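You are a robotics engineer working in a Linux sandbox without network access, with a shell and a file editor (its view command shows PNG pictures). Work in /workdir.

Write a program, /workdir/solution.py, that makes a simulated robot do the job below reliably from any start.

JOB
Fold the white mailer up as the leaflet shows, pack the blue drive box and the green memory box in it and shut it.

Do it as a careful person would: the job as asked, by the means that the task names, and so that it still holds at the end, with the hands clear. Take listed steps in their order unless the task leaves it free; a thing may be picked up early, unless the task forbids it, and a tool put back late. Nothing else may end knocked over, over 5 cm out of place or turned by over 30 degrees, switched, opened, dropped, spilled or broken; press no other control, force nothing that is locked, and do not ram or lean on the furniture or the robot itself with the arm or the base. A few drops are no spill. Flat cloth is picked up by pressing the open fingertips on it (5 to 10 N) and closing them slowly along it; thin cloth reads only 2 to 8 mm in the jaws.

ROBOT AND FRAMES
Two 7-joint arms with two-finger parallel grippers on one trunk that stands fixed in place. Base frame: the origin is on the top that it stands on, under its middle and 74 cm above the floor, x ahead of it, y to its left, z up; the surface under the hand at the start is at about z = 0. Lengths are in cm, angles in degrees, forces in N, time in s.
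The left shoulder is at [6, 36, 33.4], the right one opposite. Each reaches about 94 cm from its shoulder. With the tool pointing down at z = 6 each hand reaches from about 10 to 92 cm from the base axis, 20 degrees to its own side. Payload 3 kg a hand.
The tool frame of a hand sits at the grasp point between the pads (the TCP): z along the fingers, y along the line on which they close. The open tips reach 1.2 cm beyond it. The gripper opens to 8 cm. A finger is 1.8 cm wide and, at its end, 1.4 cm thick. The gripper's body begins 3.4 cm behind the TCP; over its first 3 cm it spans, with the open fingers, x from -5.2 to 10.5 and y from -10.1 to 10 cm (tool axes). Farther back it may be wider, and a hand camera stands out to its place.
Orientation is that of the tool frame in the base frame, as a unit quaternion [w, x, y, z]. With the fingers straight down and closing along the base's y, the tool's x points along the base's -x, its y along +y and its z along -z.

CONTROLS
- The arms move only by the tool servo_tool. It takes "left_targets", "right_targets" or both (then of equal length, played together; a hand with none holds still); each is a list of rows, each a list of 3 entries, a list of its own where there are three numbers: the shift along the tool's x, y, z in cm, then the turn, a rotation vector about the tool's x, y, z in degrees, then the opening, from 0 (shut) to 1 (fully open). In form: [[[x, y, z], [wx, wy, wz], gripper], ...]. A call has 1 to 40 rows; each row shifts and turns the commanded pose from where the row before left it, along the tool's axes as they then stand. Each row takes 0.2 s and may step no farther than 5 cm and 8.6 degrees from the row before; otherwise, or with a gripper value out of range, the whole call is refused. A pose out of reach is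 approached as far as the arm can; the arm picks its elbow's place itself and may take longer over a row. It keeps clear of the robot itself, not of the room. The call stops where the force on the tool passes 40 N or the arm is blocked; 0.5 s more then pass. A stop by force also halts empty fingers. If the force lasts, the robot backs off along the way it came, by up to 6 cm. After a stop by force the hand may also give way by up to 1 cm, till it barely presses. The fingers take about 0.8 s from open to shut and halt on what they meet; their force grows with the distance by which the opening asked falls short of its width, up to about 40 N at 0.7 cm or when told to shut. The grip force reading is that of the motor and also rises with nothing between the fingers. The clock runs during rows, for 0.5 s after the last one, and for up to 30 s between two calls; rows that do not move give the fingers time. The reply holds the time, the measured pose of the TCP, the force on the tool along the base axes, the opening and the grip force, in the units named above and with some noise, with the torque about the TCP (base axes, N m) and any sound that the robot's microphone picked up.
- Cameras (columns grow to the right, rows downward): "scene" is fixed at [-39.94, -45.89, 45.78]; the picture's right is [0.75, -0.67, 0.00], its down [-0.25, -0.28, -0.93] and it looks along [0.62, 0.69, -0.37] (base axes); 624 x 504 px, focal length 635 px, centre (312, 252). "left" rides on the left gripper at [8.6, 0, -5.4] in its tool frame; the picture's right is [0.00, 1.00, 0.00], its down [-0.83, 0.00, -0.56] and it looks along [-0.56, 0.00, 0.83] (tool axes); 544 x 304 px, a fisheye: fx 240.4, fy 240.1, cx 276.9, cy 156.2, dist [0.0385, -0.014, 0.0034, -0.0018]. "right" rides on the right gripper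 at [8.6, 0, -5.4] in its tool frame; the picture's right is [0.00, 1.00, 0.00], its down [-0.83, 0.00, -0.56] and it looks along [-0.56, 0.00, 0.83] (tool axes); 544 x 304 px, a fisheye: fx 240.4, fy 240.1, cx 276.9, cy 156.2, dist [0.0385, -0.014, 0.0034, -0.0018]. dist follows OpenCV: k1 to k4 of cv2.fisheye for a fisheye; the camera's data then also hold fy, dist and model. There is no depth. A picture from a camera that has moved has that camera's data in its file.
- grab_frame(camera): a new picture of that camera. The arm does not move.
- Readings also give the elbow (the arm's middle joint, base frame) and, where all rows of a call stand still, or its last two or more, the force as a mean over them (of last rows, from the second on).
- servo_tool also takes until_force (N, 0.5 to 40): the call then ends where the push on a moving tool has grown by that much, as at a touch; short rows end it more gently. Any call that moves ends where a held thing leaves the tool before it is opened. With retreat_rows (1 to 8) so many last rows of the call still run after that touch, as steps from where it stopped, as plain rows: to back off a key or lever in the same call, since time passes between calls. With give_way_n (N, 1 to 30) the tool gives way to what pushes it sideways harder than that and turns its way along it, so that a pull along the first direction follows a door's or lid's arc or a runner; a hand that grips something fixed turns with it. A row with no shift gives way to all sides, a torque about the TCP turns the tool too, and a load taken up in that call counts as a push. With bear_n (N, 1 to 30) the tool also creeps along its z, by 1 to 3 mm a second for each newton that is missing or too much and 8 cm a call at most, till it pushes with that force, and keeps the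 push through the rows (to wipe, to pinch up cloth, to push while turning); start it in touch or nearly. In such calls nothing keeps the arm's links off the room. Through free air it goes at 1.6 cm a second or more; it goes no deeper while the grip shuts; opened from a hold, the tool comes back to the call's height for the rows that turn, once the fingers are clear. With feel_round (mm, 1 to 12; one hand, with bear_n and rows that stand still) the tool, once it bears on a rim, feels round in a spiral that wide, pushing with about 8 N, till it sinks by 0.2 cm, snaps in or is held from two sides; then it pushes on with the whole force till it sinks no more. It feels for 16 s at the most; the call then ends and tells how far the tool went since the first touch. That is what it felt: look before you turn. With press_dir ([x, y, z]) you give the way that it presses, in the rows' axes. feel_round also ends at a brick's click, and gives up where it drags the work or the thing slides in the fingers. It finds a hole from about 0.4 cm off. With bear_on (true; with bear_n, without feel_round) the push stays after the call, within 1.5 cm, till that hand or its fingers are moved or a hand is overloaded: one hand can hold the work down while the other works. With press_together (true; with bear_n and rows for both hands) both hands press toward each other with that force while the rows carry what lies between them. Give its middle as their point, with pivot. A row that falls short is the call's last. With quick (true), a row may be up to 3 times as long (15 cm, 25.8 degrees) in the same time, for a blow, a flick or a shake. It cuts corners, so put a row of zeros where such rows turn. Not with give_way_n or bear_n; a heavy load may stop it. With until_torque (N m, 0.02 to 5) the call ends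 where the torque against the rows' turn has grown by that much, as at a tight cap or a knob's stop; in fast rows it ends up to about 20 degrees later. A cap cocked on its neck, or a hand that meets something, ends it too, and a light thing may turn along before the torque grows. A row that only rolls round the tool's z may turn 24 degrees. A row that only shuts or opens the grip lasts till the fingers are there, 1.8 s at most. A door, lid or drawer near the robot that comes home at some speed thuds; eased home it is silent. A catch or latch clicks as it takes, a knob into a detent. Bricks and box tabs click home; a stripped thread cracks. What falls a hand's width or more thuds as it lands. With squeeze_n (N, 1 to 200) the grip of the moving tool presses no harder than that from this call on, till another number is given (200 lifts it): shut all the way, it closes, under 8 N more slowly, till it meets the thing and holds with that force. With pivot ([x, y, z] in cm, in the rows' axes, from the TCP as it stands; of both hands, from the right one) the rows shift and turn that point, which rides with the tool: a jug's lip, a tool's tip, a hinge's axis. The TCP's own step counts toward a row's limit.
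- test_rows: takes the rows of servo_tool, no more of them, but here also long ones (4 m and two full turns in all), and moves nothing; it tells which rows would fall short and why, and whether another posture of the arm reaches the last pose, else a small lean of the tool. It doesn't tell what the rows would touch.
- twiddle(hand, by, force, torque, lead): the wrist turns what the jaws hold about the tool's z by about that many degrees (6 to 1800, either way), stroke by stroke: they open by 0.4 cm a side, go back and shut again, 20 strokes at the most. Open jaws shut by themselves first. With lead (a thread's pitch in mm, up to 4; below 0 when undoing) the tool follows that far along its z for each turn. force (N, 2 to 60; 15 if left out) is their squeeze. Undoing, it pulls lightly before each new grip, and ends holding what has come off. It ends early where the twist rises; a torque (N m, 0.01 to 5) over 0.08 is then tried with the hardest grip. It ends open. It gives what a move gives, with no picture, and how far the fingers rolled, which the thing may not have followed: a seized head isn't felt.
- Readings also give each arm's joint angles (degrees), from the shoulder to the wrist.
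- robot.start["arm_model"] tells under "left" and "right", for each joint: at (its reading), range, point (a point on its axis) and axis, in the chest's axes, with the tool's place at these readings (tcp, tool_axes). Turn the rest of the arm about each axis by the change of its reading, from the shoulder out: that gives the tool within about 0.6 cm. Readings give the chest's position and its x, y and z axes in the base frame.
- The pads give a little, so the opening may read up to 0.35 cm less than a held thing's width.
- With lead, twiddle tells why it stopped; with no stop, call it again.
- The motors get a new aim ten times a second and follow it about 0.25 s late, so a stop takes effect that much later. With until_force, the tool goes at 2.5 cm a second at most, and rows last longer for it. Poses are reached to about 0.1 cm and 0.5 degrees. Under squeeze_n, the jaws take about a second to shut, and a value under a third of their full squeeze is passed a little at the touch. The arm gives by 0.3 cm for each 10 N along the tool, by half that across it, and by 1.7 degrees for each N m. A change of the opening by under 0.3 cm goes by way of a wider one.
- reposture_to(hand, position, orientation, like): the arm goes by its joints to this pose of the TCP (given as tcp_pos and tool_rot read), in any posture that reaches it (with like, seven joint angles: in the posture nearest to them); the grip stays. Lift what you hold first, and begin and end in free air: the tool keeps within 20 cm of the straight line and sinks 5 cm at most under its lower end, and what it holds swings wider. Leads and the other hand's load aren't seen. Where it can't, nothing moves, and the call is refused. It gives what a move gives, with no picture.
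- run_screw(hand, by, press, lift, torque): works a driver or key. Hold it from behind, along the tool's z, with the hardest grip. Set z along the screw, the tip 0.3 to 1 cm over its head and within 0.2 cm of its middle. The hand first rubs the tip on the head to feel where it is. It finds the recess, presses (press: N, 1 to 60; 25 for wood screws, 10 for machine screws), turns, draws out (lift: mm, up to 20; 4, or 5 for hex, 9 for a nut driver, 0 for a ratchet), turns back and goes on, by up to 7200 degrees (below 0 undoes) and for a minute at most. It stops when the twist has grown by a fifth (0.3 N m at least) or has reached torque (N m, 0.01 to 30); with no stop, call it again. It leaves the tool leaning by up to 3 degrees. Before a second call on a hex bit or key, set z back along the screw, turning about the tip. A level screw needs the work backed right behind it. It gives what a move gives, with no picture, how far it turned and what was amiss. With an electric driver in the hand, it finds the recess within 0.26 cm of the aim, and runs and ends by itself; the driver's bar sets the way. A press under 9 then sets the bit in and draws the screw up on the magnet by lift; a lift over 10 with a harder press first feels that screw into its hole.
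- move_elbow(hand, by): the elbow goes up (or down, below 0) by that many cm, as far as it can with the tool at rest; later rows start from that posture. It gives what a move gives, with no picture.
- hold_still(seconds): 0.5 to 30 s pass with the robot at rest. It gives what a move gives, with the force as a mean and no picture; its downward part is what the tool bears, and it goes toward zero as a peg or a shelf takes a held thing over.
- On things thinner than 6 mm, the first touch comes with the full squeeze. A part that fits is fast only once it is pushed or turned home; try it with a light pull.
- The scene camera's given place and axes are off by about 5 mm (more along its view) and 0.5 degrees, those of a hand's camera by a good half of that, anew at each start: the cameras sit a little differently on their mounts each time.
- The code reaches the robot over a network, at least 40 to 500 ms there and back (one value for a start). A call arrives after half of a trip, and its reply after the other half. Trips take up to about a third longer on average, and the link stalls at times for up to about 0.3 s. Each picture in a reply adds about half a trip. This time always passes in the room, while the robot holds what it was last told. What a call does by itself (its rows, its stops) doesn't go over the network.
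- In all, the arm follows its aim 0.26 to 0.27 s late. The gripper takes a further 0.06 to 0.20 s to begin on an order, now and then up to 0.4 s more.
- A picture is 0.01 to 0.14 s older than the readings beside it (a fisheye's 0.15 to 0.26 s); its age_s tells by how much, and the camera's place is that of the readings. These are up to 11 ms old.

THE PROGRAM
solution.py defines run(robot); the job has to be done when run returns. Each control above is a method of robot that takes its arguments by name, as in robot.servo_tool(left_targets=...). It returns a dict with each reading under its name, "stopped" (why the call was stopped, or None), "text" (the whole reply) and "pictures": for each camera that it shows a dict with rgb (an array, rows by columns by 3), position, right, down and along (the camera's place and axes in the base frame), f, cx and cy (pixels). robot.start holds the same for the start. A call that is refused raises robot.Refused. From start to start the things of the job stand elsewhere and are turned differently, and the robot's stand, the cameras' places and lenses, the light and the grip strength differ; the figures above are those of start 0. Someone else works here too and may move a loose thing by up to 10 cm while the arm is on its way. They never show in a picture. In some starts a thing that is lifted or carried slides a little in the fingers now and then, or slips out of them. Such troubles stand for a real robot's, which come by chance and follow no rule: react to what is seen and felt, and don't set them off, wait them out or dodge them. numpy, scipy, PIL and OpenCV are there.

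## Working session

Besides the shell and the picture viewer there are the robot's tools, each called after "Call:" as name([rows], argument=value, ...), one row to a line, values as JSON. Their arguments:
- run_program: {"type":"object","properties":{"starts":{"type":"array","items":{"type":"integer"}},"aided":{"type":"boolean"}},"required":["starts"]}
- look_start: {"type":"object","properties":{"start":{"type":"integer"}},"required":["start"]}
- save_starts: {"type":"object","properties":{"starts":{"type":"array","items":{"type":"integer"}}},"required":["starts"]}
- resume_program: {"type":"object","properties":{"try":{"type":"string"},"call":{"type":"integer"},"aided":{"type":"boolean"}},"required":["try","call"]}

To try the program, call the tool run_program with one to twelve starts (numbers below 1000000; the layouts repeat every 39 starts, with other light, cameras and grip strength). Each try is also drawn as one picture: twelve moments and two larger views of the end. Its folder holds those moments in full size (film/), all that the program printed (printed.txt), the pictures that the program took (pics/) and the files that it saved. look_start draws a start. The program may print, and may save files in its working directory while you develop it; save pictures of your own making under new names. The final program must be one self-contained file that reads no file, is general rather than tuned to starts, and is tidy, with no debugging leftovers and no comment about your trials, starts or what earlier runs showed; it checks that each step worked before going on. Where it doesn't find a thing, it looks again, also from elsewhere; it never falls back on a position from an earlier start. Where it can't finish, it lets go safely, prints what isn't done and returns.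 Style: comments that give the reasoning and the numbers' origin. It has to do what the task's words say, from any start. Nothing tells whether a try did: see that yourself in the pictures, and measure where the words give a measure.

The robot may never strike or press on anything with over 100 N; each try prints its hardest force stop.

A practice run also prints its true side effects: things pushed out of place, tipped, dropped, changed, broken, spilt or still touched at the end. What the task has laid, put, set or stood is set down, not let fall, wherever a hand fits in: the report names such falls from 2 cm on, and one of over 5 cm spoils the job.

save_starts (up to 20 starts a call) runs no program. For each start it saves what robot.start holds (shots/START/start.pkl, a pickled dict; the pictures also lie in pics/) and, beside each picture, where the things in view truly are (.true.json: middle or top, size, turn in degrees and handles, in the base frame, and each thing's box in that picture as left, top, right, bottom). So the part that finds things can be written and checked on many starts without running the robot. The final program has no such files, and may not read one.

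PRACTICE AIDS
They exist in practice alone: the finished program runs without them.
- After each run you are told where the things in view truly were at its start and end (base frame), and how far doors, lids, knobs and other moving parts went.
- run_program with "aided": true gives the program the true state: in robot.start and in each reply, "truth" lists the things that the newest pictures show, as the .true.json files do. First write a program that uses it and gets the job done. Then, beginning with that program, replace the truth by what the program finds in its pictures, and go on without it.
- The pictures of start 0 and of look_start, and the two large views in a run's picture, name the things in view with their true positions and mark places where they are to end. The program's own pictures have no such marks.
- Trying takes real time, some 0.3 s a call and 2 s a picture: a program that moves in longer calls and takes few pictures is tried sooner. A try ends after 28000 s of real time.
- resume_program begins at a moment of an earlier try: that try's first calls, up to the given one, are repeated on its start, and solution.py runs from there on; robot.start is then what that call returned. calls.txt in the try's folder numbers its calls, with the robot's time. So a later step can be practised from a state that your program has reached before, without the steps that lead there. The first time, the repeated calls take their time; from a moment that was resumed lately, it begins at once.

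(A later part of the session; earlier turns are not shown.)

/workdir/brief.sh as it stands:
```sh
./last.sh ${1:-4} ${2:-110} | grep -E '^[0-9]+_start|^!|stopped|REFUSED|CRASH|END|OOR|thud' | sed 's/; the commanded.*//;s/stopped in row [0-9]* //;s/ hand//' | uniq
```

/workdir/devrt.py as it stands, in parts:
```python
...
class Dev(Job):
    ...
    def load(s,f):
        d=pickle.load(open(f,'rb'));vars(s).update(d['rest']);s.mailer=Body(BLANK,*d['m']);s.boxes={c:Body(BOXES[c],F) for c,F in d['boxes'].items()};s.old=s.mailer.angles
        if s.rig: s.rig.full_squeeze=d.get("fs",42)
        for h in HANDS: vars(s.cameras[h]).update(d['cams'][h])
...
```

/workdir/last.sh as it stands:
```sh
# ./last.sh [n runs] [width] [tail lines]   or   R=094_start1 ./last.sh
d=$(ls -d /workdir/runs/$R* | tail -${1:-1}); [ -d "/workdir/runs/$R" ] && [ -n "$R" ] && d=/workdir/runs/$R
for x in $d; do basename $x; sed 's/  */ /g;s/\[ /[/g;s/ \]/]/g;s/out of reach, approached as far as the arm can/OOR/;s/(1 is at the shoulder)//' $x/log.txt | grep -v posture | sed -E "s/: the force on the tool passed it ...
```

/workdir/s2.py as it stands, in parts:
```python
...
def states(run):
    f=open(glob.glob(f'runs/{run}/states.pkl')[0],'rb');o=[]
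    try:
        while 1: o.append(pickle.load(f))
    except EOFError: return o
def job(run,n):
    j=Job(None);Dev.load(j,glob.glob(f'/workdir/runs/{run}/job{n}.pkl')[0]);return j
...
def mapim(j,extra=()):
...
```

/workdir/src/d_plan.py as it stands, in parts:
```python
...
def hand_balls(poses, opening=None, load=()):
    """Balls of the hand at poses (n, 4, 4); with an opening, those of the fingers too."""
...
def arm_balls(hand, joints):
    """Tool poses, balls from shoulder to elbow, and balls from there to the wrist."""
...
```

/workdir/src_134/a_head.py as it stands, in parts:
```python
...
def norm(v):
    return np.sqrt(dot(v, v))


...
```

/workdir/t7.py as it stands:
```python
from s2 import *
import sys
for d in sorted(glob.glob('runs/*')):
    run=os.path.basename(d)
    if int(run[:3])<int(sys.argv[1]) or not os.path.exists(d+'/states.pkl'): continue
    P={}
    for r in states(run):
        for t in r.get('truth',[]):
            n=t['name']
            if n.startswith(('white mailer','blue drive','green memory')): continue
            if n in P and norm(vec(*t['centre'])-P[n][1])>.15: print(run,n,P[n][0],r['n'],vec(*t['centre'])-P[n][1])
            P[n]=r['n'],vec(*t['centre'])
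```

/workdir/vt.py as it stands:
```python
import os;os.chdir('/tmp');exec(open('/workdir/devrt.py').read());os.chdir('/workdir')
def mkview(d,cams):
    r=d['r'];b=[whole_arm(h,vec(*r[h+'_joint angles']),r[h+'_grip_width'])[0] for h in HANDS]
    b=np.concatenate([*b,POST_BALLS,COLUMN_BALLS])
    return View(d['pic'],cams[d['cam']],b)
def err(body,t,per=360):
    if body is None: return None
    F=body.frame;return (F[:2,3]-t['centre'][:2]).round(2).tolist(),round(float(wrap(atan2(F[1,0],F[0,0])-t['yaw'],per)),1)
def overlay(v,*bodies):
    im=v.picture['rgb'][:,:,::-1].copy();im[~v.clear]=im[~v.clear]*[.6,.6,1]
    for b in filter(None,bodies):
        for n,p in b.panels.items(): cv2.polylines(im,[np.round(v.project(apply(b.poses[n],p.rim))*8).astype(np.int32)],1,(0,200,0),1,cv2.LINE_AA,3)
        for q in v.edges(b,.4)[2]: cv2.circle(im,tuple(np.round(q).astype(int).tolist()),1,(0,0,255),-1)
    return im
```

Call:
run_program(starts=[1093,1094,1095,1096,1097,1098,1099,1100,1101,1102,1103,1104], aided=true)

```text
start 1093: the program ran to its end; ended at 886 s after 316 calls; force stops 0; side effects: none; picture: runs/136_start1093/film.png
truly, at the start (base frame, cm): white mailer middle [28.5, -1.3, 0.2], turned 86.0 degrees; blue drive box middle [25.2, -33.9, 0.8], turned 27.0 degrees; white mailer inside top [28.1, -1.3, 0.3], turned 86.0 degrees; green memory box middle [11.7, 19.9, 0.8], turned 70.0 degrees; white mailer left front ear middle [36.0, -12.7, 0.2], turned to -0.0 degrees (shut 90.0, open 0.0); white mailer left inner wall middle [27.2, -19.6, 0.2], turned to 0.0 degrees (shut 90.0, open 0.0); white mailer left wall top middle [27.5, -16.4, 0.2], turned to 0.0 degrees (shut 90.0, open 0.0); white mailer right front ear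 middle [37.5, 8.9, 0.2], turned to -0.0 degrees (shut 90.0, open 0.0); white mailer left outer wall middle [27.7, -13.1, 0.2], turned to -0.0 degrees (shut 90.0, open 0.0); white mailer front wall middle [36.8, -1.9, 0.2], turned to 0.0 degrees (shut 90.0, open 0.0); white mailer right wall top middle [29.6, 13.7, 0.2], turned to 0.0 degrees (shut 90.0, open 0.0); white mailer right outer wall middle [29.4, 10.5, 0.2], turned to -0.0 degrees (shut 90.0, open 0.0); white mailer right inner wall middle [29.8, 17.0, 0.2], turned to 0.0 degrees (shut 90.0, open 0.0); white mailer left back ear middle [19.6, -11.6, 0.2], turned to 0.0 degrees (shut 90.0, open 0.0)
truly, at the end (base frame, cm): white mailer middle [28.0, -9.8, 0.2], turned 60.0 degrees; white mailer left wall top middle [23.7, -17.2, 6.1], turned to 87.5 degrees (shut 90.0, open 0.0); white mailer left outer wall middle [23.5, -17.5, 3.1], turned to 89.5 degrees (shut 90.0, open 0.0); white mailer left lid wing middle [23.8, -16.2, 3.8], turned to 92.0 degrees (shut 90.0, open 0.0); white mailer left inner wall middle [23.9, -16.8, 3.2], turned to 91.8 degrees (shut 90.0, open 0.0)
truly, parts that move: white mailer left front ear turns from 90 (shut) to 0 (open) degrees: -0 at the start, -0 to 144.8 on the way, 89.4 at the end; white mailer left inner wall turns from 90 (shut) to 0 (open) degrees: 0 at the start, 0 to 110.1 on the way, 91.8 at the end; white mailer left wall top turns from 90 (shut) to 0 (open) degrees: 0 at the start, -0.7 to 90.9 on the way, 87.5 at the end; white mailer right front ear turns from 90 (shut) to 0 (open) degrees: -0 at the start, -0 to 143.5 on the way, 89.4 at the end; white mailer left outer wall turns from 90 (shut) to 0 (open) degrees: -0 at the start, -0 to 89.9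 on the way, 89.5 at the end; white mailer front wall turns from 90 (shut) to 0 (open) degrees: 0 at the start, -0.4 to 87.8 on the way, 84.1 at the end; white mailer right wall top turns from 90 (shut) to 0 (open) degrees: 0 at the start, 0 to 98.1 on the way, 90.1 at the end; white mailer right outer wall turns from 90 (shut) to 0 (open) degrees: -0 at the start, -0 to 90.5 on the way, 89.5 at the end

start 1094: the program ran to its end; ended at 1086 s after 355 calls; force stops 0; side effects: none; picture: runs/136_start1094/film.png
truly, at the start (base frame, cm): white mailer middle [8.0, 16.6, 0.2], turned -52.0 degrees; blue drive box middle [24.2, 47.7, 0.8], turned 112.0 degrees; green memory box middle [16.5, -11.6, 0.8], turned 101.0 degrees; mailer leaflet middle [45.6, 26.5, 13.3], turned -76.0 degrees; insulating tape middle [61.0, -16.0, 1.0], turned -90.0 degrees; white mailer right lid wing middle [27.2, 19.0, 0.2], turned to 0.0 degrees (shut 90.0, open 0.0)
truly, at the end (base frame, cm): white mailer middle [26.6, 4.4, 0.2], turned 109.0 degrees; blue drive box middle [59.4, 65.5, 0.8], turned 116.0 degrees; white mailer inside top [26.2, 4.3, 0.3], turned 109.0 degrees; green memory box middle [26.1, 4.4, 1.1], turned 20.0 degrees; mailer leaflet middle [45.6, 26.5, 13.3], turned -76.0 degrees; mug middle [58.0, -30.0, 4.8], turned -50.0 degrees
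truly, parts that move: white mailer right lid wing turns from 90 (shut) to 0 (open) degrees: 0 at the start, 0 to 0.9 on the way, 0.7 at the end; white mailer tuck flap turns from 90 (shut) to 0 (open) degrees: -0 at the start, -0 to -0 on the way, -0 at the end; white mailer left lid wing turns from 90 (shut) to 0 (open) degrees: 0 at the start, -1.5 to 0.9 on the way, -0.4 at the end; white mailer lid turns from 90 (shut) to 0 (open) degrees: -0 at the start, -1.1 to 0.1 on the way, -0.5 at the end; white mailer right back ear turns from 90 (shut) to 0 (open) degrees: 0 at the start, 0 to 145.5 on the way, 89.4 at the end; white mailer back wall turns from 90 (shut) to 0 (open) degrees: -0 at the start, -0 to 86.4 on the way, 83.6 at the end; white mailer right outer wall turns from 90 (shut) to 0 (open) degrees: -0 at the start, -0 to 90.4 on the way, 89.5 at the end; white mailer right wall top turns from 90 (shut) to 0 (open) degrees: 0 at the start, 0 to 95.4 on the way, 88.4 at the end

start 1095: the program ran to its end; ended at 970 s after 342 calls; force stops 0; side effects: none; picture: runs/136_start1095/film.png
truly, at the start (base frame, cm): white mailer middle [13.5, -18.7, 0.2], turned -68.0 degrees; blue drive box middle [15.6, 10.7, 0.8], turned -64.0 degrees; white mailer inside top [13.8, -18.6, 0.3], turned -68.0 degrees; green memory box middle [22.6, -54.2, 0.8], turned -149.0 degrees; mailer leaflet middle [56.3, -14.2, 13.3], turned -97.0 degrees; white mailer tuck flap middle [36.1, -9.8, 0.2], turned to -0.0 degrees (shut 90.0, open 0.0); white mailer lid middle [28.9, -12.6, 0.2], turned to -0.0 degrees (shut 90.0, open 0.0)
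truly, at the end (base frame, cm): white mailer left wall top middle [23.6, -17.3, 6.1], turned to 85.2 degrees (shut 90.0, open 0.0); white mailer left lid wing middle [24.1, -16.6, 3.9], turned to 90.6 degrees (shut 90.0, open 0.0); white mailer left outer wall middle [23.4, -17.6, 3.1], turned to 89.5 degrees (shut 90.0, open 0.0); white mailer left inner wall middle [23.8, -17.0, 3.2], turned to 94.0 degrees (shut 90.0, open 0.0)
truly, parts that move: white mailer tuck flap turns from 90 (shut) to 0 (open) degrees: -0 at the start, -0 to 100.6 on the way, 90.4 at the end; white mailer lid turns from 90 (shut) to 0 (open) degrees: -0 at the start, -1.8 to 88.5 on the way, 88.5 at the end; white mailer right inner wall turns from 90 (shut) to 0 (open) degrees: 0 at the start, 0 to 109.1 on the way, 90 at the end; white mailer right wall top turns from 90 (shut) to 0 (open) degrees: 0 at the start, 0 to 98 on the way, 89.3 at the end; white mailer right back ear turns from 90 (shut) to 0 (open) degrees: 0 at the start, 0 to 143 on the way, 89.5 at the end; white mailer right outer wall turns from 90 (shut) to 0 (open) degrees: -0 at the start, -0 to 90.5 on the way, 89.5 at the end; white mailer right lid wing turns from 90 (shut) to 0 (open) degrees: 0 at the start, 0 to 163.3 on the way, 93.8 at the end; white mailer right front ear turns from 90 (shut) to 0 (open) degrees: -0 at the start, -0 to 142.6 on the way, 89.4 at the end

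start 1096: the program ran to its end; ended at 253 s after 192 calls; force stops 1, the hardest at 44 N; side effects: none; picture: runs/136_start1096/film.png
truly, at the start (base frame, cm): white mailer middle [8.1, -15.8, 0.2], turned -90.0 degrees; blue drive box middle [23.2, 14.7, 0.8], turned 58.0 degrees; white mailer inside top [8.5, -15.8, 0.3], turned -90.0 degrees; green memory box middle [25.0, -37.7, 0.8], turned 111.0 degrees; mailer leaflet middle [52.1, -8.4, 13.3], turned -91.0 degrees; white mailer tuck flap middle [32.4, -15.9, 0.2], turned to -0.0 degrees (shut 90.0, open 0.0); white mailer left lid wing middle [24.7, -6.0, 0.2], turned to 0.0 degrees (shut 90.0, open 0.0); white mailer lid middle [24.6, -15.8, 0.2], turned to -0.0 degrees (shut 90.0, open 0.0); white mailer right lid wing middle [24.6, -25.7, 0.2], turned to 0.0 degrees (shut 90.0, open 0.0); mug middle [63.0, -55.0, 4.8], turned -50.0 degrees; white mailer left back ear middle [16.3, -4.9, 0.2], turned to 0.0 degrees (shut 90.0, open 0.0); white mailer back wall middle [16.4, -15.8, 0.2], turned to -0.0 degrees (shut 90.0, open 0.0); insulating tape middle [66.0, -41.0, 1.0], turned -90.0 degrees; white mailer right back ear middle [16.2, -26.7, 0.2], turned to 0.0 degrees (shut 90.0, open 0.0)
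truly, at the end (base frame, cm): white mailer middle [8.1, -15.8, 0.2], turned -90.0 degrees; blue drive box middle [36.0, 20.9, 0.8], turned -90.0 degrees; white mailer inside top [8.5, -15.8, 0.3], turned -90.0 degrees; green memory box middle [18.1, -38.9, 0.8], turned 115.0 degrees; white mailer right lid wing middle [24.6, -25.7, 0.2], turned to 0.0 degrees (shut 90.0, open 0.0); white mailer right inner wall middle [8.0, -34.1, 0.2], turned to 0.0 degrees (shut 90.0, open 0.0); white mailer right back ear middle [16.2, -26.7, 0.2], turned to 0.0 degrees (shut 90.0, open 0.0); mug middle [63.0, -55.0, 4.8], turned -50.0 degrees; white mailer right wall top middle [8.0, -30.8, 0.2], turned to 0.0 degrees (shut 90.0, open 0.0); white mailer right outer wall middle [8.0, -27.6, 0.2], turned to -0.0 degrees (shut 90.0, open 0.0); white mailer tuck flap middle [32.4, -15.9, 0.2], turned to -0.0 degrees (shut 90.0, open 0.0); white mailer lid middle [24.6, -15.8, 0.2], turned to -0.0 degrees (shut 90.0, open 0.0)
truly, parts that move: white mailer tuck flap turns from 90 (shut) to 0 (open) degrees: -0 at the start, -0 to -0 on the way, -0 at the end; white mailer left lid wing turns from 90 (shut) to 0 (open) degrees: 0 at the start, 0 to 0 on the way, 0 at the end; white mailer lid turns from 90 (shut) to 0 (open) degrees: -0 at the start, -0 to -0 on the way, -0 at the end; white mailer right lid wing turns from 90 (shut) to 0 (open) degrees: 0 at the start, 0 to 0 on the way, 0 at the end; white mailer left back ear turns from 90 (shut) to 0 (open) degrees: 0 at the start, 0 to 0 on the way, 0 at the end; white mailer back wall turns from 90 (shut) to 0 (open) degrees: -0 at the start, -0 to -0 on the way, -0 at the end; white mailer right back ear turns from 90 (shut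) to 0 (open) degrees: 0 at the start, 0 to 0 on the way, 0 at the end; white mailer right inner wall turns from 90 (shut) to 0 (open) degrees: 0 at the start, 0 to 0 on the way, 0 at the end

start 1097: the program ran to its end; ended at 1046 s after 376 calls; force stops 1, the hardest at 40 N; side effects: none; picture: runs/136_start1097/film.png
truly, at the start (base frame, cm): white mailer middle [13.9, -13.8, 0.2], turned -97.0 degrees; blue drive box middle [13.0, 21.9, 0.8], turned 15.0 degrees; white mailer inside top [14.3, -13.8, 0.3], turned -97.0 degrees; green memory box middle [28.5, -46.8, 0.8], turned -138.0 degrees; mailer leaflet middle [50.7, -22.5, 13.3], turned -93.0 degrees; white mailer tuck flap middle [38.1, -16.7, 0.2], turned to -0.0 degrees (shut 90.0, open 0.0); white mailer left lid wing middle [31.6, -6.0, 0.2], turned to 0.0 degrees (shut 90.0, open 0.0); white mailer lid middle [30.4, -15.7, 0.2], turned to -0.0 degrees (shut 90.0, open 0.0); white mailer left back ear middle [23.4, -4.0, 0.2], turned to 0.0 degrees (shut 90.0, open 0.0); white mailer right lid wing middle [29.3, -25.5, 0.2], turned to 0.0 degrees (shut 90.0, open 0.0)
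truly, at the end (base frame, cm): mailer leaflet middle [50.7, -22.5, 13.3], turned -93.0 degrees; white mailer left wall top middle [23.8, -17.1, 6.1], turned to 84.9 degrees (shut 90.0, open 0.0); white mailer left outer wall middle [23.6, -17.4, 3.1], turned to 89.5 degrees (shut 90.0, open 0.0); white mailer left lid wing middle [24.2, -16.4, 3.8], turned to 90.8 degrees (shut 90.0, open 0.0); white mailer left inner wall middle [24.0, -16.8, 3.2], turned to 94.4 degrees (shut 90.0, open 0.0)
truly, parts that move: white mailer tuck flap turns from 90 (shut) to 0 (open) degrees: -0 at the start, -0 to 102.5 on the way, 89.3 at the end; white mailer left lid wing turns from 90 (shut) to 0 (open) degrees: 0 at the start, -0.4 to 158.1 on the way, 90.8 at the end; white mailer lid turns from 90 (shut) to 0 (open) degrees: -0 at the start, -2.6 to 89.9 on the way, 89.9 at the end; white mailer left back ear turns from 90 (shut) to 0 (open) degrees: 0 at the start, 0 to 142.5 on the way, 89.5 at the end; white mailer right lid wing turns from 90 (shut) to 0 (open) degrees: 0 at the start, 0 to 162.9 on the way, 93.8 at the end; white mailer right back ear turns from 90 (shut) to 0 (open) degrees: 0 at the start, 0 to 143.8 on the way, 89.5 at the end; white mailer right inner wall turns from 90 (shut) to 0 (open) degrees: 0 at the start, 0 to 105.7 on the way, 89.7 at the end; white mailer right wall top turns from 90 (shut) to 0 (open) degrees: 0 at the start, 0 to 98.1 on the way, 89.6 at the end

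start 1098: the program ran to its end; ended at 1097 s after 361 calls; force stops 1, the hardest at 40 N; side effects: none; picture: runs/136_start1098/film.png
truly, at the start (base frame, cm): white mailer middle [19.0, 1.6, 0.2], turned 76.0 degrees; blue drive box middle [25.8, -23.5, 0.8], turned -108.0 degrees; white mailer inside top [18.6, 1.7, 0.3], turned 76.0 degrees; green memory box middle [25.4, 30.7, 0.8], turned 142.0 degrees; white mailer right inner wall middle [23.4, 19.4, 0.2], turned to 0.0 degrees (shut 90.0, open 0.0); white mailer right front ear middle [29.6, 10.2, 0.2], turned to -0.0 degrees (shut 90.0, open 0.0); white mailer right wall top middle [22.6, 16.3, 0.2], turned to 0.0 degrees (shut 90.0, open 0.0); white mailer right outer wall middle [21.8, 13.1, 0.2], turned to -0.0 degrees (shut 90.0, open 0.0)
truly, at the end (base frame, cm): white mailer left wall top middle [23.7, -17.3, 6.1], turned to 84.7 degrees (shut 90.0, open 0.0); white mailer left outer wall middle [23.5, -17.6, 3.1], turned to 89.5 degrees (shut 90.0, open 0.0); white mailer left lid wing middle [23.5, -16.3, 3.9], turned to 88.9 degrees (shut 90.0, open 0.0); white mailer left inner wall middle [23.9, -16.9, 3.2], turned to 94.5 degrees (shut 90.0, open 0.0)
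truly, parts that move: white mailer right inner wall turns from 90 (shut) to 0 (open) degrees: 0 at the start, 0 to 109.2 on the way, 90.9 at the end; white mailer right front ear turns from 90 (shut) to 0 (open) degrees: -0 at the start, -0 to 142.4 on the way, 89.4 at the end; white mailer right wall top turns from 90 (shut) to 0 (open) degrees: 0 at the start, 0 to 97.9 on the way, 88.4 at the end; white mailer right outer wall turns from 90 (shut) to 0 (open) degrees: -0 at the start, -0 to 90.5 on the way, 89.5 at the end; white mailer right back ear turns from 90 (shut) to 0 (open) degrees: 0 at the start, 0 to 143.4 on the way, 89.4 at the end; white mailer right lid wing turns from 90 (shut) to 0 (open) degrees: 0 at the start, 0 to 155.2 on the way, 88.9 at the end; white mailer back wall turns from 90 (shut) to 0 (open) degrees: -0 at the start, -0.1 to 88.5 on the way, 84.9 at the end; white mailer front wall turns from 90 (shut) to 0 (open) degrees: 0 at the start, -0.4 to 87.5 on the way, 83.9 at the end

start 1099: the program ran to its end; ended at 1046 s after 349 calls; force stops 0; side effects: none; picture: runs/136_start1099/film.png
truly, at the start (base frame, cm): white mailer middle [24.1, 0.5, 0.2], turned 78.0 degrees; blue drive box middle [31.8, -32.2, 0.8], turned -137.0 degrees; white mailer inside top [23.7, 0.6, 0.3], turned 78.0 degrees; green memory box middle [26.2, 37.4, 0.8], turned 153.0 degrees; white mailer left front ear middle [29.8, -11.8, 0.2], turned to -0.0 degrees (shut 90.0, open 0.0); white mailer right inner wall middle [28.1, 18.4, 0.2], turned to 0.0 degrees (shut 90.0, open 0.0); white mailer right front ear middle [34.5, 9.4, 0.2], turned to -0.0 degrees (shut 90.0, open 0.0); white mailer right wall top middle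 [27.4, 15.3, 0.2], turned to 0.0 degrees (shut 90.0, open 0.0); white mailer front wall middle [32.2, -1.2, 0.2], turned to 0.0 degrees (shut 90.0, open 0.0); white mailer right outer wall middle [26.7, 12.1, 0.2], turned to -0.0 degrees (shut 90.0, open 0.0); white mailer left wall top middle [20.9, -14.2, 0.2], turned to 0.0 degrees (shut 90.0, open 0.0); white mailer left outer wall middle [21.6, -11.0, 0.2], turned to -0.0 degrees (shut 90.0, open 0.0); white mailer left inner wall middle [20.2, -17.3, 0.2], turned to 0.0 degrees (shut 90.0, open 0.0); white mailer right back ear middle [18.4, 12.9, 0.2], turned to 0.0 degrees (shut 90.0, open 0.0)
truly, at the end (base frame, cm): white mailer middle [27.7, -9.7, 0.2], turned 61.0 degrees; white mailer left wall top middle [23.5, -17.1, 6.1], turned to 86.1 degrees (shut 90.0, open 0.0); white mailer left outer wall middle [23.3, -17.4, 3.1], turned to 89.5 degrees (shut 90.0, open 0.0); white mailer left lid wing middle [23.9, -16.3, 3.8], turned to 91.3 degrees (shut 90.0, open 0.0); white mailer left inner wall middle [23.7, -16.8, 3.2], turned to 93.2 degrees (shut 90.0, open 0.0)
truly, parts that move: white mailer left front ear turns from 90 (shut) to 0 (open) degrees: -0 at the start, -0 to 144 on the way, 89.4 at the end; white mailer right inner wall turns from 90 (shut) to 0 (open) degrees: 0 at the start, 0 to 106.2 on the way, 89.3 at the end; white mailer right front ear turns from 90 (shut) to 0 (open) degrees: -0 at the start, -0 to 143.4 on the way, 89.4 at the end; white mailer right wall top turns from 90 (shut) to 0 (open) degrees: 0 at the start, 0 to 98 on the way, 90 at the end; white mailer front wall turns from 90 (shut) to 0 (open) degrees: 0 at the start, 0 to 88.1 on the way, 84 at the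 end; white mailer right outer wall turns from 90 (shut) to 0 (open) degrees: -0 at the start, -0 to 90.5 on the way, 89.5 at the end; white mailer left wall top turns from 90 (shut) to 0 (open) degrees: 0 at the start, -0.7 to 90.7 on the way, 86.1 at the end; white mailer left outer wall turns from 90 (shut) to 0 (open) degrees: -0 at the start, -0.1 to 90.4 on the way, 89.5 at the end

start 1100: the program ran to its end; ended at 1101 s after 371 calls; force stops 1, the hardest at 40 N; side effects: none; picture: runs/136_start1100/film.png
truly, at the start (base frame, cm): white mailer middle [8.9, -17.5, 0.2], turned -74.0 degrees; blue drive box middle [20.0, 11.1, 0.8], turned -78.0 degrees; green memory box middle [34.5, -42.1, 0.8], turned -82.0 degrees; mailer leaflet middle [48.9, -5.1, 13.3], turned -70.0 degrees; mug middle [63.0, -65.0, 4.8], turned -50.0 degrees; insulating tape middle [66.0, -51.0, 1.0], turned -90.0 degrees
truly, at the end (base frame, cm): white mailer left wall top middle [26.0, -18.5, 6.1], turned to 88.4 degrees (shut 90.0, open 0.0); white mailer left outer wall middle [26.0, -18.8, 3.1], turned to 89.5 degrees (shut 90.0, open 0.0); white mailer left lid wing middle [25.7, -17.5, 3.9], turned to 94.2 degrees (shut 90.0, open 0.0); white mailer left inner wall middle [25.9, -18.1, 3.2], turned to 90.9 degrees (shut 90.0, open 0.0)
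truly, parts that move: white mailer right inner wall turns from 90 (shut) to 0 (open) degrees: 0 at the start, 0 to 107.9 on the way, 93 at the end; white mailer right back ear turns from 90 (shut) to 0 (open) degrees: 0 at the start, 0 to 143.7 on the way, 89.5 at the end; white mailer right wall top turns from 90 (shut) to 0 (open) degrees: 0 at the start, 0 to 98.1 on the way, 86.3 at the end; white mailer right lid wing turns from 90 (shut) to 0 (open) degrees: 0 at the start, 0 to 162.1 on the way, 93.2 at the end; white mailer right outer wall turns from 90 (shut) to 0 (open) degrees: -0 at the start, -0 to 90.4 on the way, 89.5 at the end; white mailer left lid wing turns from 90 (shut) to 0 (open) degrees: 0 at the start, -0.8 to 163.9 on the way, 94.2 at the end; white mailer left back ear turns from 90 (shut) to 0 (open) degrees: 0 at the start, 0 to 144.7 on the way, 89.5 at the end; white mailer left inner wall turns from 90 (shut) to 0 (open) degrees: 0 at the start, 0 to 109.5 on the way, 90.9 at the end

start 1101: the program ran to its end; ended at 1127 s after 338 calls; force stops 0; side effects: none; picture: runs/136_start1101/film.png
truly, at the start (base frame, cm): white mailer middle [25.7, -4.4, 0.2], turned 88.0 degrees; blue drive box middle [28.4, -33.6, 0.8], turned 65.0 degrees; white mailer inside top [25.3, -4.4, 0.3], turned 88.0 degrees; green memory box middle [28.6, 28.8, 0.8], turned 47.0 degrees; white mailer left front ear middle [33.5, -15.6, 0.2], turned to -0.0 degrees (shut 90.0, open 0.0); white mailer right front ear middle [34.4, 6.1, 0.2], turned to -0.0 degrees (shut 90.0, open 0.0); white mailer front wall middle [34.1, -4.8, 0.2], turned to 0.0 degrees (shut 90.0, open 0.0); white mailer left inner wall middle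 [25.0, -22.7, 0.2], turned to 0.0 degrees (shut 90.0, open 0.0); white mailer left wall top middle [25.2, -19.5, 0.2], turned to 0.0 degrees (shut 90.0, open 0.0); white mailer left outer wall middle [25.3, -16.2, 0.2], turned to -0.0 degrees (shut 90.0, open 0.0); white mailer right inner wall middle [26.5, 13.9, 0.2], turned to 0.0 degrees (shut 90.0, open 0.0); white mailer right wall top middle [26.3, 10.6, 0.2], turned to 0.0 degrees (shut 90.0, open 0.0); white mailer right outer wall middle [26.2, 7.3, 0.2], turned to -0.0 degrees (shut 90.0, open 0.0)
truly, at the end (base frame, cm): white mailer left wall top middle [23.8, -16.6, 6.1], turned to 84.9 degrees (shut 90.0, open 0.0); white mailer left lid wing middle [24.2, -15.9, 3.9], turned to 90.0 degrees (shut 90.0, open 0.0); white mailer left outer wall middle [23.6, -16.9, 3.1], turned to 89.5 degrees (shut 90.0, open 0.0); white mailer left inner wall middle [24.0, -16.3, 3.2], turned to 94.4 degrees (shut 90.0, open 0.0)
truly, parts that move: white mailer left front ear turns from 90 (shut) to 0 (open) degrees: -0 at the start, -0 to 144.6 on the way, 89.4 at the end; white mailer right front ear turns from 90 (shut) to 0 (open) degrees: -0 at the start, -0 to 143.1 on the way, 89.4 at the end; white mailer front wall turns from 90 (shut) to 0 (open) degrees: 0 at the start, -0.1 to 87.4 on the way, 84 at the end; white mailer left inner wall turns from 90 (shut) to 0 (open) degrees: 0 at the start, 0 to 110.7 on the way, 94.4 at the end; white mailer left wall top turns from 90 (shut) to 0 (open) degrees: 0 at the start, -0.5 to 90.1 on the way, 84.9 at the end; white mailer left outer wall turns from 90 (shut) to 0 (open) degrees: -0 at the start, -0 to 90.4 on the way, 89.5 at the end; white mailer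 right inner wall turns from 90 (shut) to 0 (open) degrees: 0 at the start, 0 to 107.9 on the way, 89.8 at the end; white mailer right wall top turns from 90 (shut) to 0 (open) degrees: 0 at the start, 0 to 98.1 on the way, 89.5 at the end

start 1102: the program ran to its end; ended at 1061 s after 346 calls; force stops 0; side effects: none; picture: runs/136_start1102/film.png
truly, at the start (base frame, cm): white mailer middle [21.1, -2.2, 0.2], turned 90.0 degrees; blue drive box middle [30.6, -29.8, 0.8], turned -65.0 degrees; white mailer inside top [20.7, -2.2, 0.3], turned 90.0 degrees; green memory box middle [29.6, 29.7, 0.8], turned 146.0 degrees
truly, at the end (base frame, cm): white mailer middle [27.9, -9.4, 0.2], turned 61.0 degrees; white mailer left wall top middle [23.7, -16.8, 6.1], turned to 84.5 degrees (shut 90.0, open 0.0); white mailer left front ear middle [26.7, -18.4, 3.2], turned to 89.4 degrees (shut 90.0, open 0.0); white mailer left lid wing middle [24.1, -16.1, 3.9], turned to 89.0 degrees (shut 90.0, open 0.0); white mailer left outer wall middle [23.6, -17.1, 3.1], turned to 89.5 degrees (shut 90.0, open 0.0); white mailer left inner wall middle [23.9, -16.5, 3.2], turned to 94.8 degrees (shut 90.0, open 0.0)
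truly, parts that move: white mailer left inner wall turns from 90 (shut) to 0 (open) degrees: 0 at the start, -0.1 to 109.6 on the way, 94.8 at the end; white mailer right inner wall turns from 90 (shut) to 0 (open) degrees: 0 at the start, 0 to 108.9 on the way, 90.7 at the end; white mailer right wall top turns from 90 (shut) to 0 (open) degrees: 0 at the start, 0 to 98 on the way, 88.6 at the end; white mailer right outer wall turns from 90 (shut) to 0 (open) degrees: -0 at the start, -0 to 90.4 on the way, 89.5 at the end; white mailer right back ear turns from 90 (shut) to 0 (open) degrees: 0 at the start, 0 to 139.7 on the way, 89.5 at the end; white mailer right front ear turns from 90 (shut) to 0 (open) degrees: -0 at the start, -0 to 144.3 on the way, 89.4 at the end; white mailer right lid wing turns from 90 (shut) to 0 (open) degrees: 0 at the start, 0 to 162.5 on the way, 93.9 at the end; white mailer back wall turns from 90 (shut) to 0 (open) degrees: -0 at the start, -0.1 to 91.3 on the way, 91.2 at the end

start 1103: the program ran to its end; ended at 989 s after 333 calls; force stops 0; side effects: none; picture: runs/136_start1103/film.png
truly, at the start (base frame, cm): white mailer middle [24.7, -1.2, 0.2], turned 86.0 degrees; blue drive box middle [24.8, -34.0, 0.8], turned 127.0 degrees; white mailer inside top [24.3, -1.2, 0.3], turned 86.0 degrees; green memory box middle [7.3, 20.3, 0.8], turned -56.0 degrees; white mailer left front ear middle [32.0, -12.7, 0.2], turned to -0.0 degrees (shut 90.0, open 0.0); white mailer left inner wall middle [23.3, -19.5, 0.2], turned to 0.0 degrees (shut 90.0, open 0.0); white mailer left wall top middle [23.5, -16.2, 0.2], turned to 0.0 degrees (shut 90.0, open 0.0); white mailer right front ear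 middle [33.7, 9.0, 0.2], turned to -0.0 degrees (shut 90.0, open 0.0); white mailer left outer wall middle [23.8, -13.0, 0.2], turned to -0.0 degrees (shut 90.0, open 0.0); white mailer front wall middle [33.0, -1.9, 0.2], turned to 0.0 degrees (shut 90.0, open 0.0)
truly, at the end (base frame, cm): white mailer middle [28.1, -9.5, 0.2], turned 60.0 degrees; white mailer left wall top middle [23.8, -16.9, 6.1], turned to 85.7 degrees (shut 90.0, open 0.0); white mailer left front ear middle [26.7, -18.6, 3.2], turned to 89.4 degrees (shut 90.0, open 0.0); white mailer left outer wall middle [23.7, -17.2, 3.1], turned to 89.5 degrees (shut 90.0, open 0.0); white mailer left lid wing middle [24.3, -16.1, 3.8], turned to 93.4 degrees (shut 90.0, open 0.0); white mailer left inner wall middle [24.0, -16.6, 3.2], turned to 93.6 degrees (shut 90.0, open 0.0)
truly, parts that move: white mailer left front ear turns from 90 (shut) to 0 (open) degrees: -0 at the start, -0 to 144.5 on the way, 89.4 at the end; white mailer left inner wall turns from 90 (shut) to 0 (open) degrees: 0 at the start, 0 to 110.6 on the way, 93.6 at the end; white mailer left wall top turns from 90 (shut) to 0 (open) degrees: 0 at the start, -0.6 to 90.8 on the way, 85.7 at the end; white mailer right front ear turns from 90 (shut) to 0 (open) degrees: -0 at the start, -0 to 141.5 on the way, 89.4 at the end; white mailer left outer wall turns from 90 (shut) to 0 (open) degrees: -0 at the start, -0 to 90.4 on the way, 89.5 at the end; white mailer front wall turns from 90 (shut) to 0 (open) degrees: 0 at the start, -0.1 to 87.2 on the way, 84.1 at the end; white mailer right inner wall turns from 90 (shut) to 0 (open) degrees: 0 at the start, 0 to 108.7 on the way, 89.5 at the end; white mailer right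 wall top turns from 90 (shut) to 0 (open) degrees: 0 at the start, 0 to 98 on the way, 89.8 at the end

start 1104: the program ran to its end; ended at 1040 s after 339 calls; force stops 0; side effects: none; picture: runs/136_start1104/film.png
truly, at the start (base frame, cm): white mailer middle [20.7, -6.6, 0.2], turned 72.0 degrees; blue drive box middle [27.0, -35.5, 0.8], turned -1.0 degrees; white mailer inside top [20.4, -6.5, 0.3], turned 72.0 degrees; green memory box middle [10.0, 19.1, 0.8], turned 103.0 degrees; white mailer right front ear middle [31.9, 1.1, 0.2], turned to -0.0 degrees (shut 90.0, open 0.0); white mailer front wall middle [28.6, -9.2, 0.2], turned to 0.0 degrees (shut 90.0, open 0.0); white mailer right wall top middle [25.5, 7.7, 0.2], turned to 0.0 degrees (shut 90.0, open 0.0); white mailer right inner wall middle [26.5, 10.8, 0.2], turned to 0.0 degrees (shut 90.0, open 0.0); white mailer right outer wall middle [24.4, 4.6, 0.2], turned to -0.0 degrees (shut 90.0, open 0.0); white mailer left front ear middle [25.1, -19.5, 0.2], turned to -0.0 degrees (shut 90.0, open 0.0)
truly, at the end (base frame, cm): white mailer left wall top middle [23.5, -17.1, 6.1], turned to 85.5 degrees (shut 90.0, open 0.0); white mailer left outer wall middle [23.4, -17.4, 3.1], turned to 89.5 degrees (shut 90.0, open 0.0); white mailer left lid wing middle [23.9, -16.4, 3.8], turned to 88.9 degrees (shut 90.0, open 0.0); white mailer left inner wall middle [23.7, -16.8, 3.2], turned to 93.8 degrees (shut 90.0, open 0.0)
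truly, parts that move: white mailer right front ear turns from 90 (shut) to 0 (open) degrees: -0 at the start, -0 to 143.8 on the way, 89.4 at the end; white mailer front wall turns from 90 (shut) to 0 (open) degrees: 0 at the start, 0 to 85.4 on the way, 84 at the end; white mailer right wall top turns from 90 (shut) to 0 (open) degrees: 0 at the start, 0 to 96.5 on the way, 89.4 at the end; white mailer right inner wall turns from 90 (shut) to 0 (open) degrees: 0 at the start, 0 to 110.2 on the way, 89.9 at the end; white mailer right outer wall turns from 90 (shut) to 0 (open) degrees: -0 at the start, -0 to 90.5 on the way, 89.5 at the end; white mailer left front ear turns from 90 (shut) to 0 (open) degrees: -0 at the start, -0 to 143.5 on the way, 89.4 at the end; white mailer left inner wall turns from 90 (shut) to 0 (open) degrees: 0 at the start, 0 to 109.2 on the way, 93.8 at the end; white mailer right back ear turns from 90 (shut) to 0 (open) degrees: 0 at the start, 0 to 142.5 on the way, 89.5 at the end
```

```bash
cd /workdir && ./brief.sh 12; python3 t7.py 136; grep -h 'leant' runs/136*/log.txt | head
```

```text
136_start1093
END B87>87 L94>94 T85>85 rt90 lt88
136_start1094
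CRASH ValueError('max() iterable argument is empty') [('draw_out', 65), ('draw_out', 280), ('search_box', 158)
136_start1095
END B91>91 L88>88 T90>90 rt89 lt85
136_start1096
 33>> (right) at 44 N
! 33 setting the green box aside: (right) at 44 N (t
 REFUSED it found no way there; no
! 47 setting the green box aside: the right arm found no free way
 REFUSED it found no way there; no
! 61 setting the green box aside: the right arm found no free way
 REFUSED it found no way there; no
! 75 setting the green box aside: the right arm found no free way
 REFUSED it found no way there; no
! 89 setting the green box aside: the right arm found no free way
 REFUSED it found no way there; no
! 103 setting the green box aside: the right arm found no free way
 REFUSED it found no way there; no
! 117 setting the green box aside: the right arm found no free way
 REFUSED it found no way there; no
! 131 setting the green box aside: the right arm found no free way
CRASH Unfinished('setting the green box aside') [('run', 5), ('fold_up', 171), ('clear_zone', 56), ('attempt',
136_start1097
 190>> (right) at 40 N
END B91>91 L90>90 T89>89 rt90 lt85
136_start1098
 128>> (left) at 40 N
 253>> (left): the held thing left the tool
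! 254 packing the blue box: the box is not in the jaws
END B85>85 L95>95 T83>83 rt88 lt85
136_start1099
END B91>91 L90>90 T89>89 rt90 lt86
136_start1100
 34>> (left) at 40 N
END B91>91 L89>89 T90>90 rt86 lt88
136_start1101
! 31 setting the green box aside: the box is not in the jaws
END B91>91 L89>89 T90>90 rt90 lt85
136_start1102
END B91>91 L89>89 T90>90 rt89 lt84
136_start1103
END B91>91 L90>90 T90>90 rt90 lt86
136_start1104
! 33 setting the blue box aside: the box is not in the jaws
END B91>91 L90>90 T89>89 rt89 lt86
```

```bash
cd /workdir && R=136_start1094 ./last.sh 1 150 | grep -E 'transfer|drag|!|found'; R=136_start1094 ./last.sh 1 150 | tail -3; head -c 1300 runs/136_start1096/log.txt | cut -c1-260; sed -n '/def search_box/,/def bystanders/p' src/i_move.py; cat > t3.py <<'E'
from s2 import *
run='136_start1094'
n=sorted(int(os.path.basename(f)[3:-4]) for f in glob.glob(f'runs/{run}/job*.pkl'))
a=mapim(job(run,n[-1]))
p=pickle.load(open('runs/136_start1096/'+sorted(f for f in os.listdir('runs/136_start1096') if f.startswith('pic0'))[9],'rb'))['pic']['rgb'][...,::-1]
im=np.zeros((a.shape[0],a.shape[1]+544,3),np.uint8);im[:,:a.shape[1]]=a;im[:304,a.shape[1]:]=p
cv2.imwrite('/tmp/a.png',im[:330])
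E
python3 t3.py
```

```text
18 found [8. 17. -52.] [24. 48. -69.] [16. -11. -79.]
18 <transfer green R1.7 tilt15 [16. -11. -79.] [45. -26. 135.]
28 <drag blue [24. 48. -69.]
169 <transfer green R1.4 tilt0 [45. -26. 135.] [48. -19. 0.]
286 <transfer green R1.5 tilt0 [47. -19. 179.] [26. 4. 109.]
298 <drag blue [28. 63. -67.]
306 <drag blue [33. 59. -68.]
315 <drag blue [39. 62. -72.]
325 <drag blue [46. 62. -68.]
348 <drag blue [52. 65. -78.]
325 <drag blue [46. 62. -68.]
348 <drag blue [52. 65. -78.]
CRASH ValueError('max() iterable argument is empty') [('draw_out', 65), ('draw_out', 280), ('search_box', 158), ('view_over', 177), ('view', 170)]
17 found [  8. -16. -90.] [  23.   15. -122.] [ 25. -38. -69.]
17 <transfer blue left 1.4 tilt15 [  23.   15. -122.] [36. 21. 90.]
27 <transfer green right 1.9 tilt42 [ 25. -38. -69.] [  41.  -36. -135.]
  33>> stopped in row 10 (right hand): the force on the tool passed its limit at 44 N (the readings are from after the stop); the command
! 33 setting the green box aside: stopped in row 10 (right hand): the force on the tool passed its limit at 44 N (t
38 <drag green [ 18. -39. -65.]
  REFUSED it found no way there; nothing moved right [12.8, -19.6, -16.1, 145.3, -5.8, 88.0, 1.2] [-11.0, 15.0, -23.0, 162.0, 27.0, 68.0, 1.0] [-15.7, -29.9, 3.2, 141.1, -5.9, 102.0, -13.0]
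  REFUSED it found no way there; nothing moved right [1.6, -3.7, -13.0, 149.9, 2.4, 83.4, -1.8] [-11.0, 15.0, -23.0, 162.0, 27.0, 68.0, 1.0] [-15.7, -29.9, 3.2, 141.1, -5.9, 102.0, -13.0]
  REFUSED it found no way there; nothing moved right [-2.5, 5.5, -16.7, 154.7, 20.0, 76.0, -3.4] [-11.0, 15.0, -23.0, 162.0, 27.0, 68.0, 1.0] [-15.7, -29.9, 3.2, 141.1, -5.9, 102.0, -13.0]
  REFUSED it found no way there; nothing moved right [-8.7, 7.6, -23.4, 159.0, 25.2, 76.1, 8.3] [-11.0, 15.0, -23.0, 162.0, 27.0, 68.0, 1.0] [-15.7, -29.9, 3.2, 141.1, -5.9, 102.0, -13.0]
  REFUSED it found no way there; nothing moved right [-
    def search_box(self, colour):
        x, y, _ = self.boxes[colour].frame[:3, 3]
        if not (self.spot_box(colour, [self.view_over(x, y, 13)], 16)
                or any(self.spot_box(colour, self.survey(), 100) for _ in range(3))):
            raise Unfinished("finding the %s box" % colour)

    def is_on_edge(self, colour):
        return self.boxes[colour].panels is ON_EDGE[colour]

    def bystanders(self, colour, mailer):
```

View /tmp/a.png

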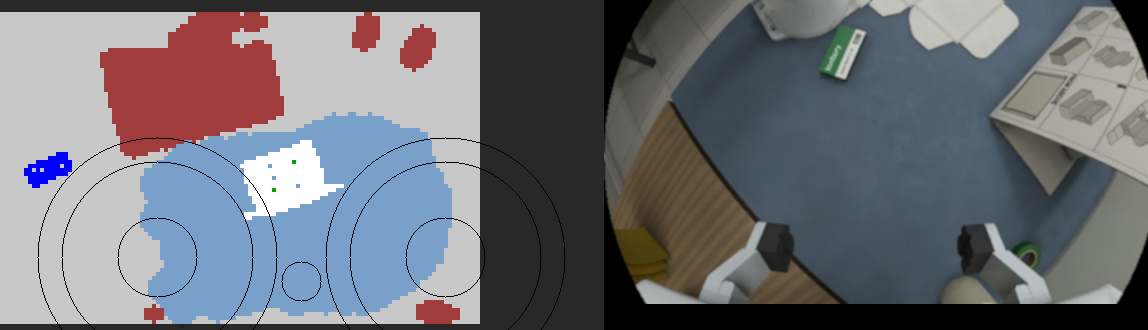

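```bash
cd /workdir && cat > t3.py <<'E'
from s2 import *
import ast
seen=[]
for l in open('runs/136_start1096/log.txt'):
    if 'REFUSED' in l:
        a=[ast.literal_eval(x) for x in re.findall(r'\[[^]]*\]',l)]
        if a[1] not in seen: seen.append(a[1])
S=states('136_start1096');print([ (r['n'],r['right_grip_width']) for r in S if 31<r['n']<42])
def show(q,w):
    p,u,l=arm_balls('right',vec(*q));H=hand_balls(p,w)[0];r=norm(H[:,:2]-(6,-36))-H[:,3];k=r.argsort()[:2]
    print(q,p[0,:3,3],'z',p[0,:3,2],'y',p[0,:3,1],[(int(i),round(r[i],1),round(H[i,2],1)) for i in k],'low %.1f'%(H[:,2]-H[:,3]).min(),'self %.1f'%gap(np.concatenate([l,H[None]],1),u[:,:4])[0])
np.set_printoptions(legacy='1.25')
w=[r for r in S if r['n']>38][0]['right_grip_width']
for q in seen: show(q,w)
print('reached')
Q=[r['right_joint angles'] for r in S if r['n']>38]
f=lambda q:(lambda H:(norm(H[:,:2]-(6,-36))-H[:,3]).min())(hand_balls(arm_balls('right',vec(*q))[0],w)[0])
for q in sorted(Q,key=f)[:4]: show(q,w)
E
python3 t3.py
```

```text
[(33, 7.87), (34, 7.92), (35, 7.92), (36, 7.92), (37, 7.92), (39, 7.92), (41, 7.92)]
[-11.0, 15.0, -23.0, 162.0, 27.0, 68.0, 1.0] [ 19.9 -39.7   6.9] z [-0.5  0.8 -0.5] y [ 0.9  0.5 -0.1] [(25, 10.3, 7.1), (26, 11.4, 8.3)] low 4.5 self 15.1
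[-67.0, 15.0, 28.0, 163.0, 14.0, 63.0, 13.0] [ 20.4 -39.2   7. ] z [-0.5  0.7 -0.5] y [ 0.9  0.5 -0.1] [(25, 10.5, 7.1), (26, 11.6, 8.3)] low 4.6 self 11.3
[-10.0, 15.0, -23.0, 162.0, 27.0, 68.0, 1.0] [ 19.9 -39.4   6.9] z [-0.5  0.7 -0.5] y [ 0.9  0.5 -0.1] [(25, 10.3, 7.1), (26, 11.4, 8.3)] low 4.5 self 15.1
[13.0, 19.0, -42.0, 162.0, 34.0, 72.0, -5.0] [ 19.7 -38.8   7.1] z [-0.5  0.7 -0.5] y [ 0.9  0.5 -0.1] [(25, 9.7, 7.3), (26, 10.9, 8.4)] low 4.6 self 12.8
reached
[4.0, 8.8, -40.1, 164.2, 25.3, 69.3, -3.0] [ 20.  -40.5   9. ] z [-0.4  0.7 -0.5] y [0.9 0.5 0. ] [(25, 11.0, 8.7), (26, 12.2, 9.9)] low 6.9 self 11.6
[4.0, 8.8, -40.0, 164.1, 25.3, 69.3, -3.0] [ 20.1 -40.5   9. ] z [-0.4  0.7 -0.5] y [0.9 0.5 0. ] [(25, 11.1, 8.7), (26, 12.3, 9.9)] low 6.9 self 11.6
[-19.8, 9.7, -14.4, 159.7, 16.7, 75.8, 2.3] [ 20.3 -40.6  10.3] z [-0.6  0.7 -0.4] y [ 0.8  0.6 -0. ] [(25, 11.8, 10.3), (26, 13.3, 11.3)] low 7.5 self 14.2
[-15.8, 9.1, -22.1, 162.8, 29.0, 66.9, -2.8] [ 22.2 -40.8   8.2] z [-0.3  0.8 -0.5] y [0.9 0.4 0.1] [(25, 12.6, 7.8), (26, 13.5, 9.0)] low 6.3 self 14.8
```

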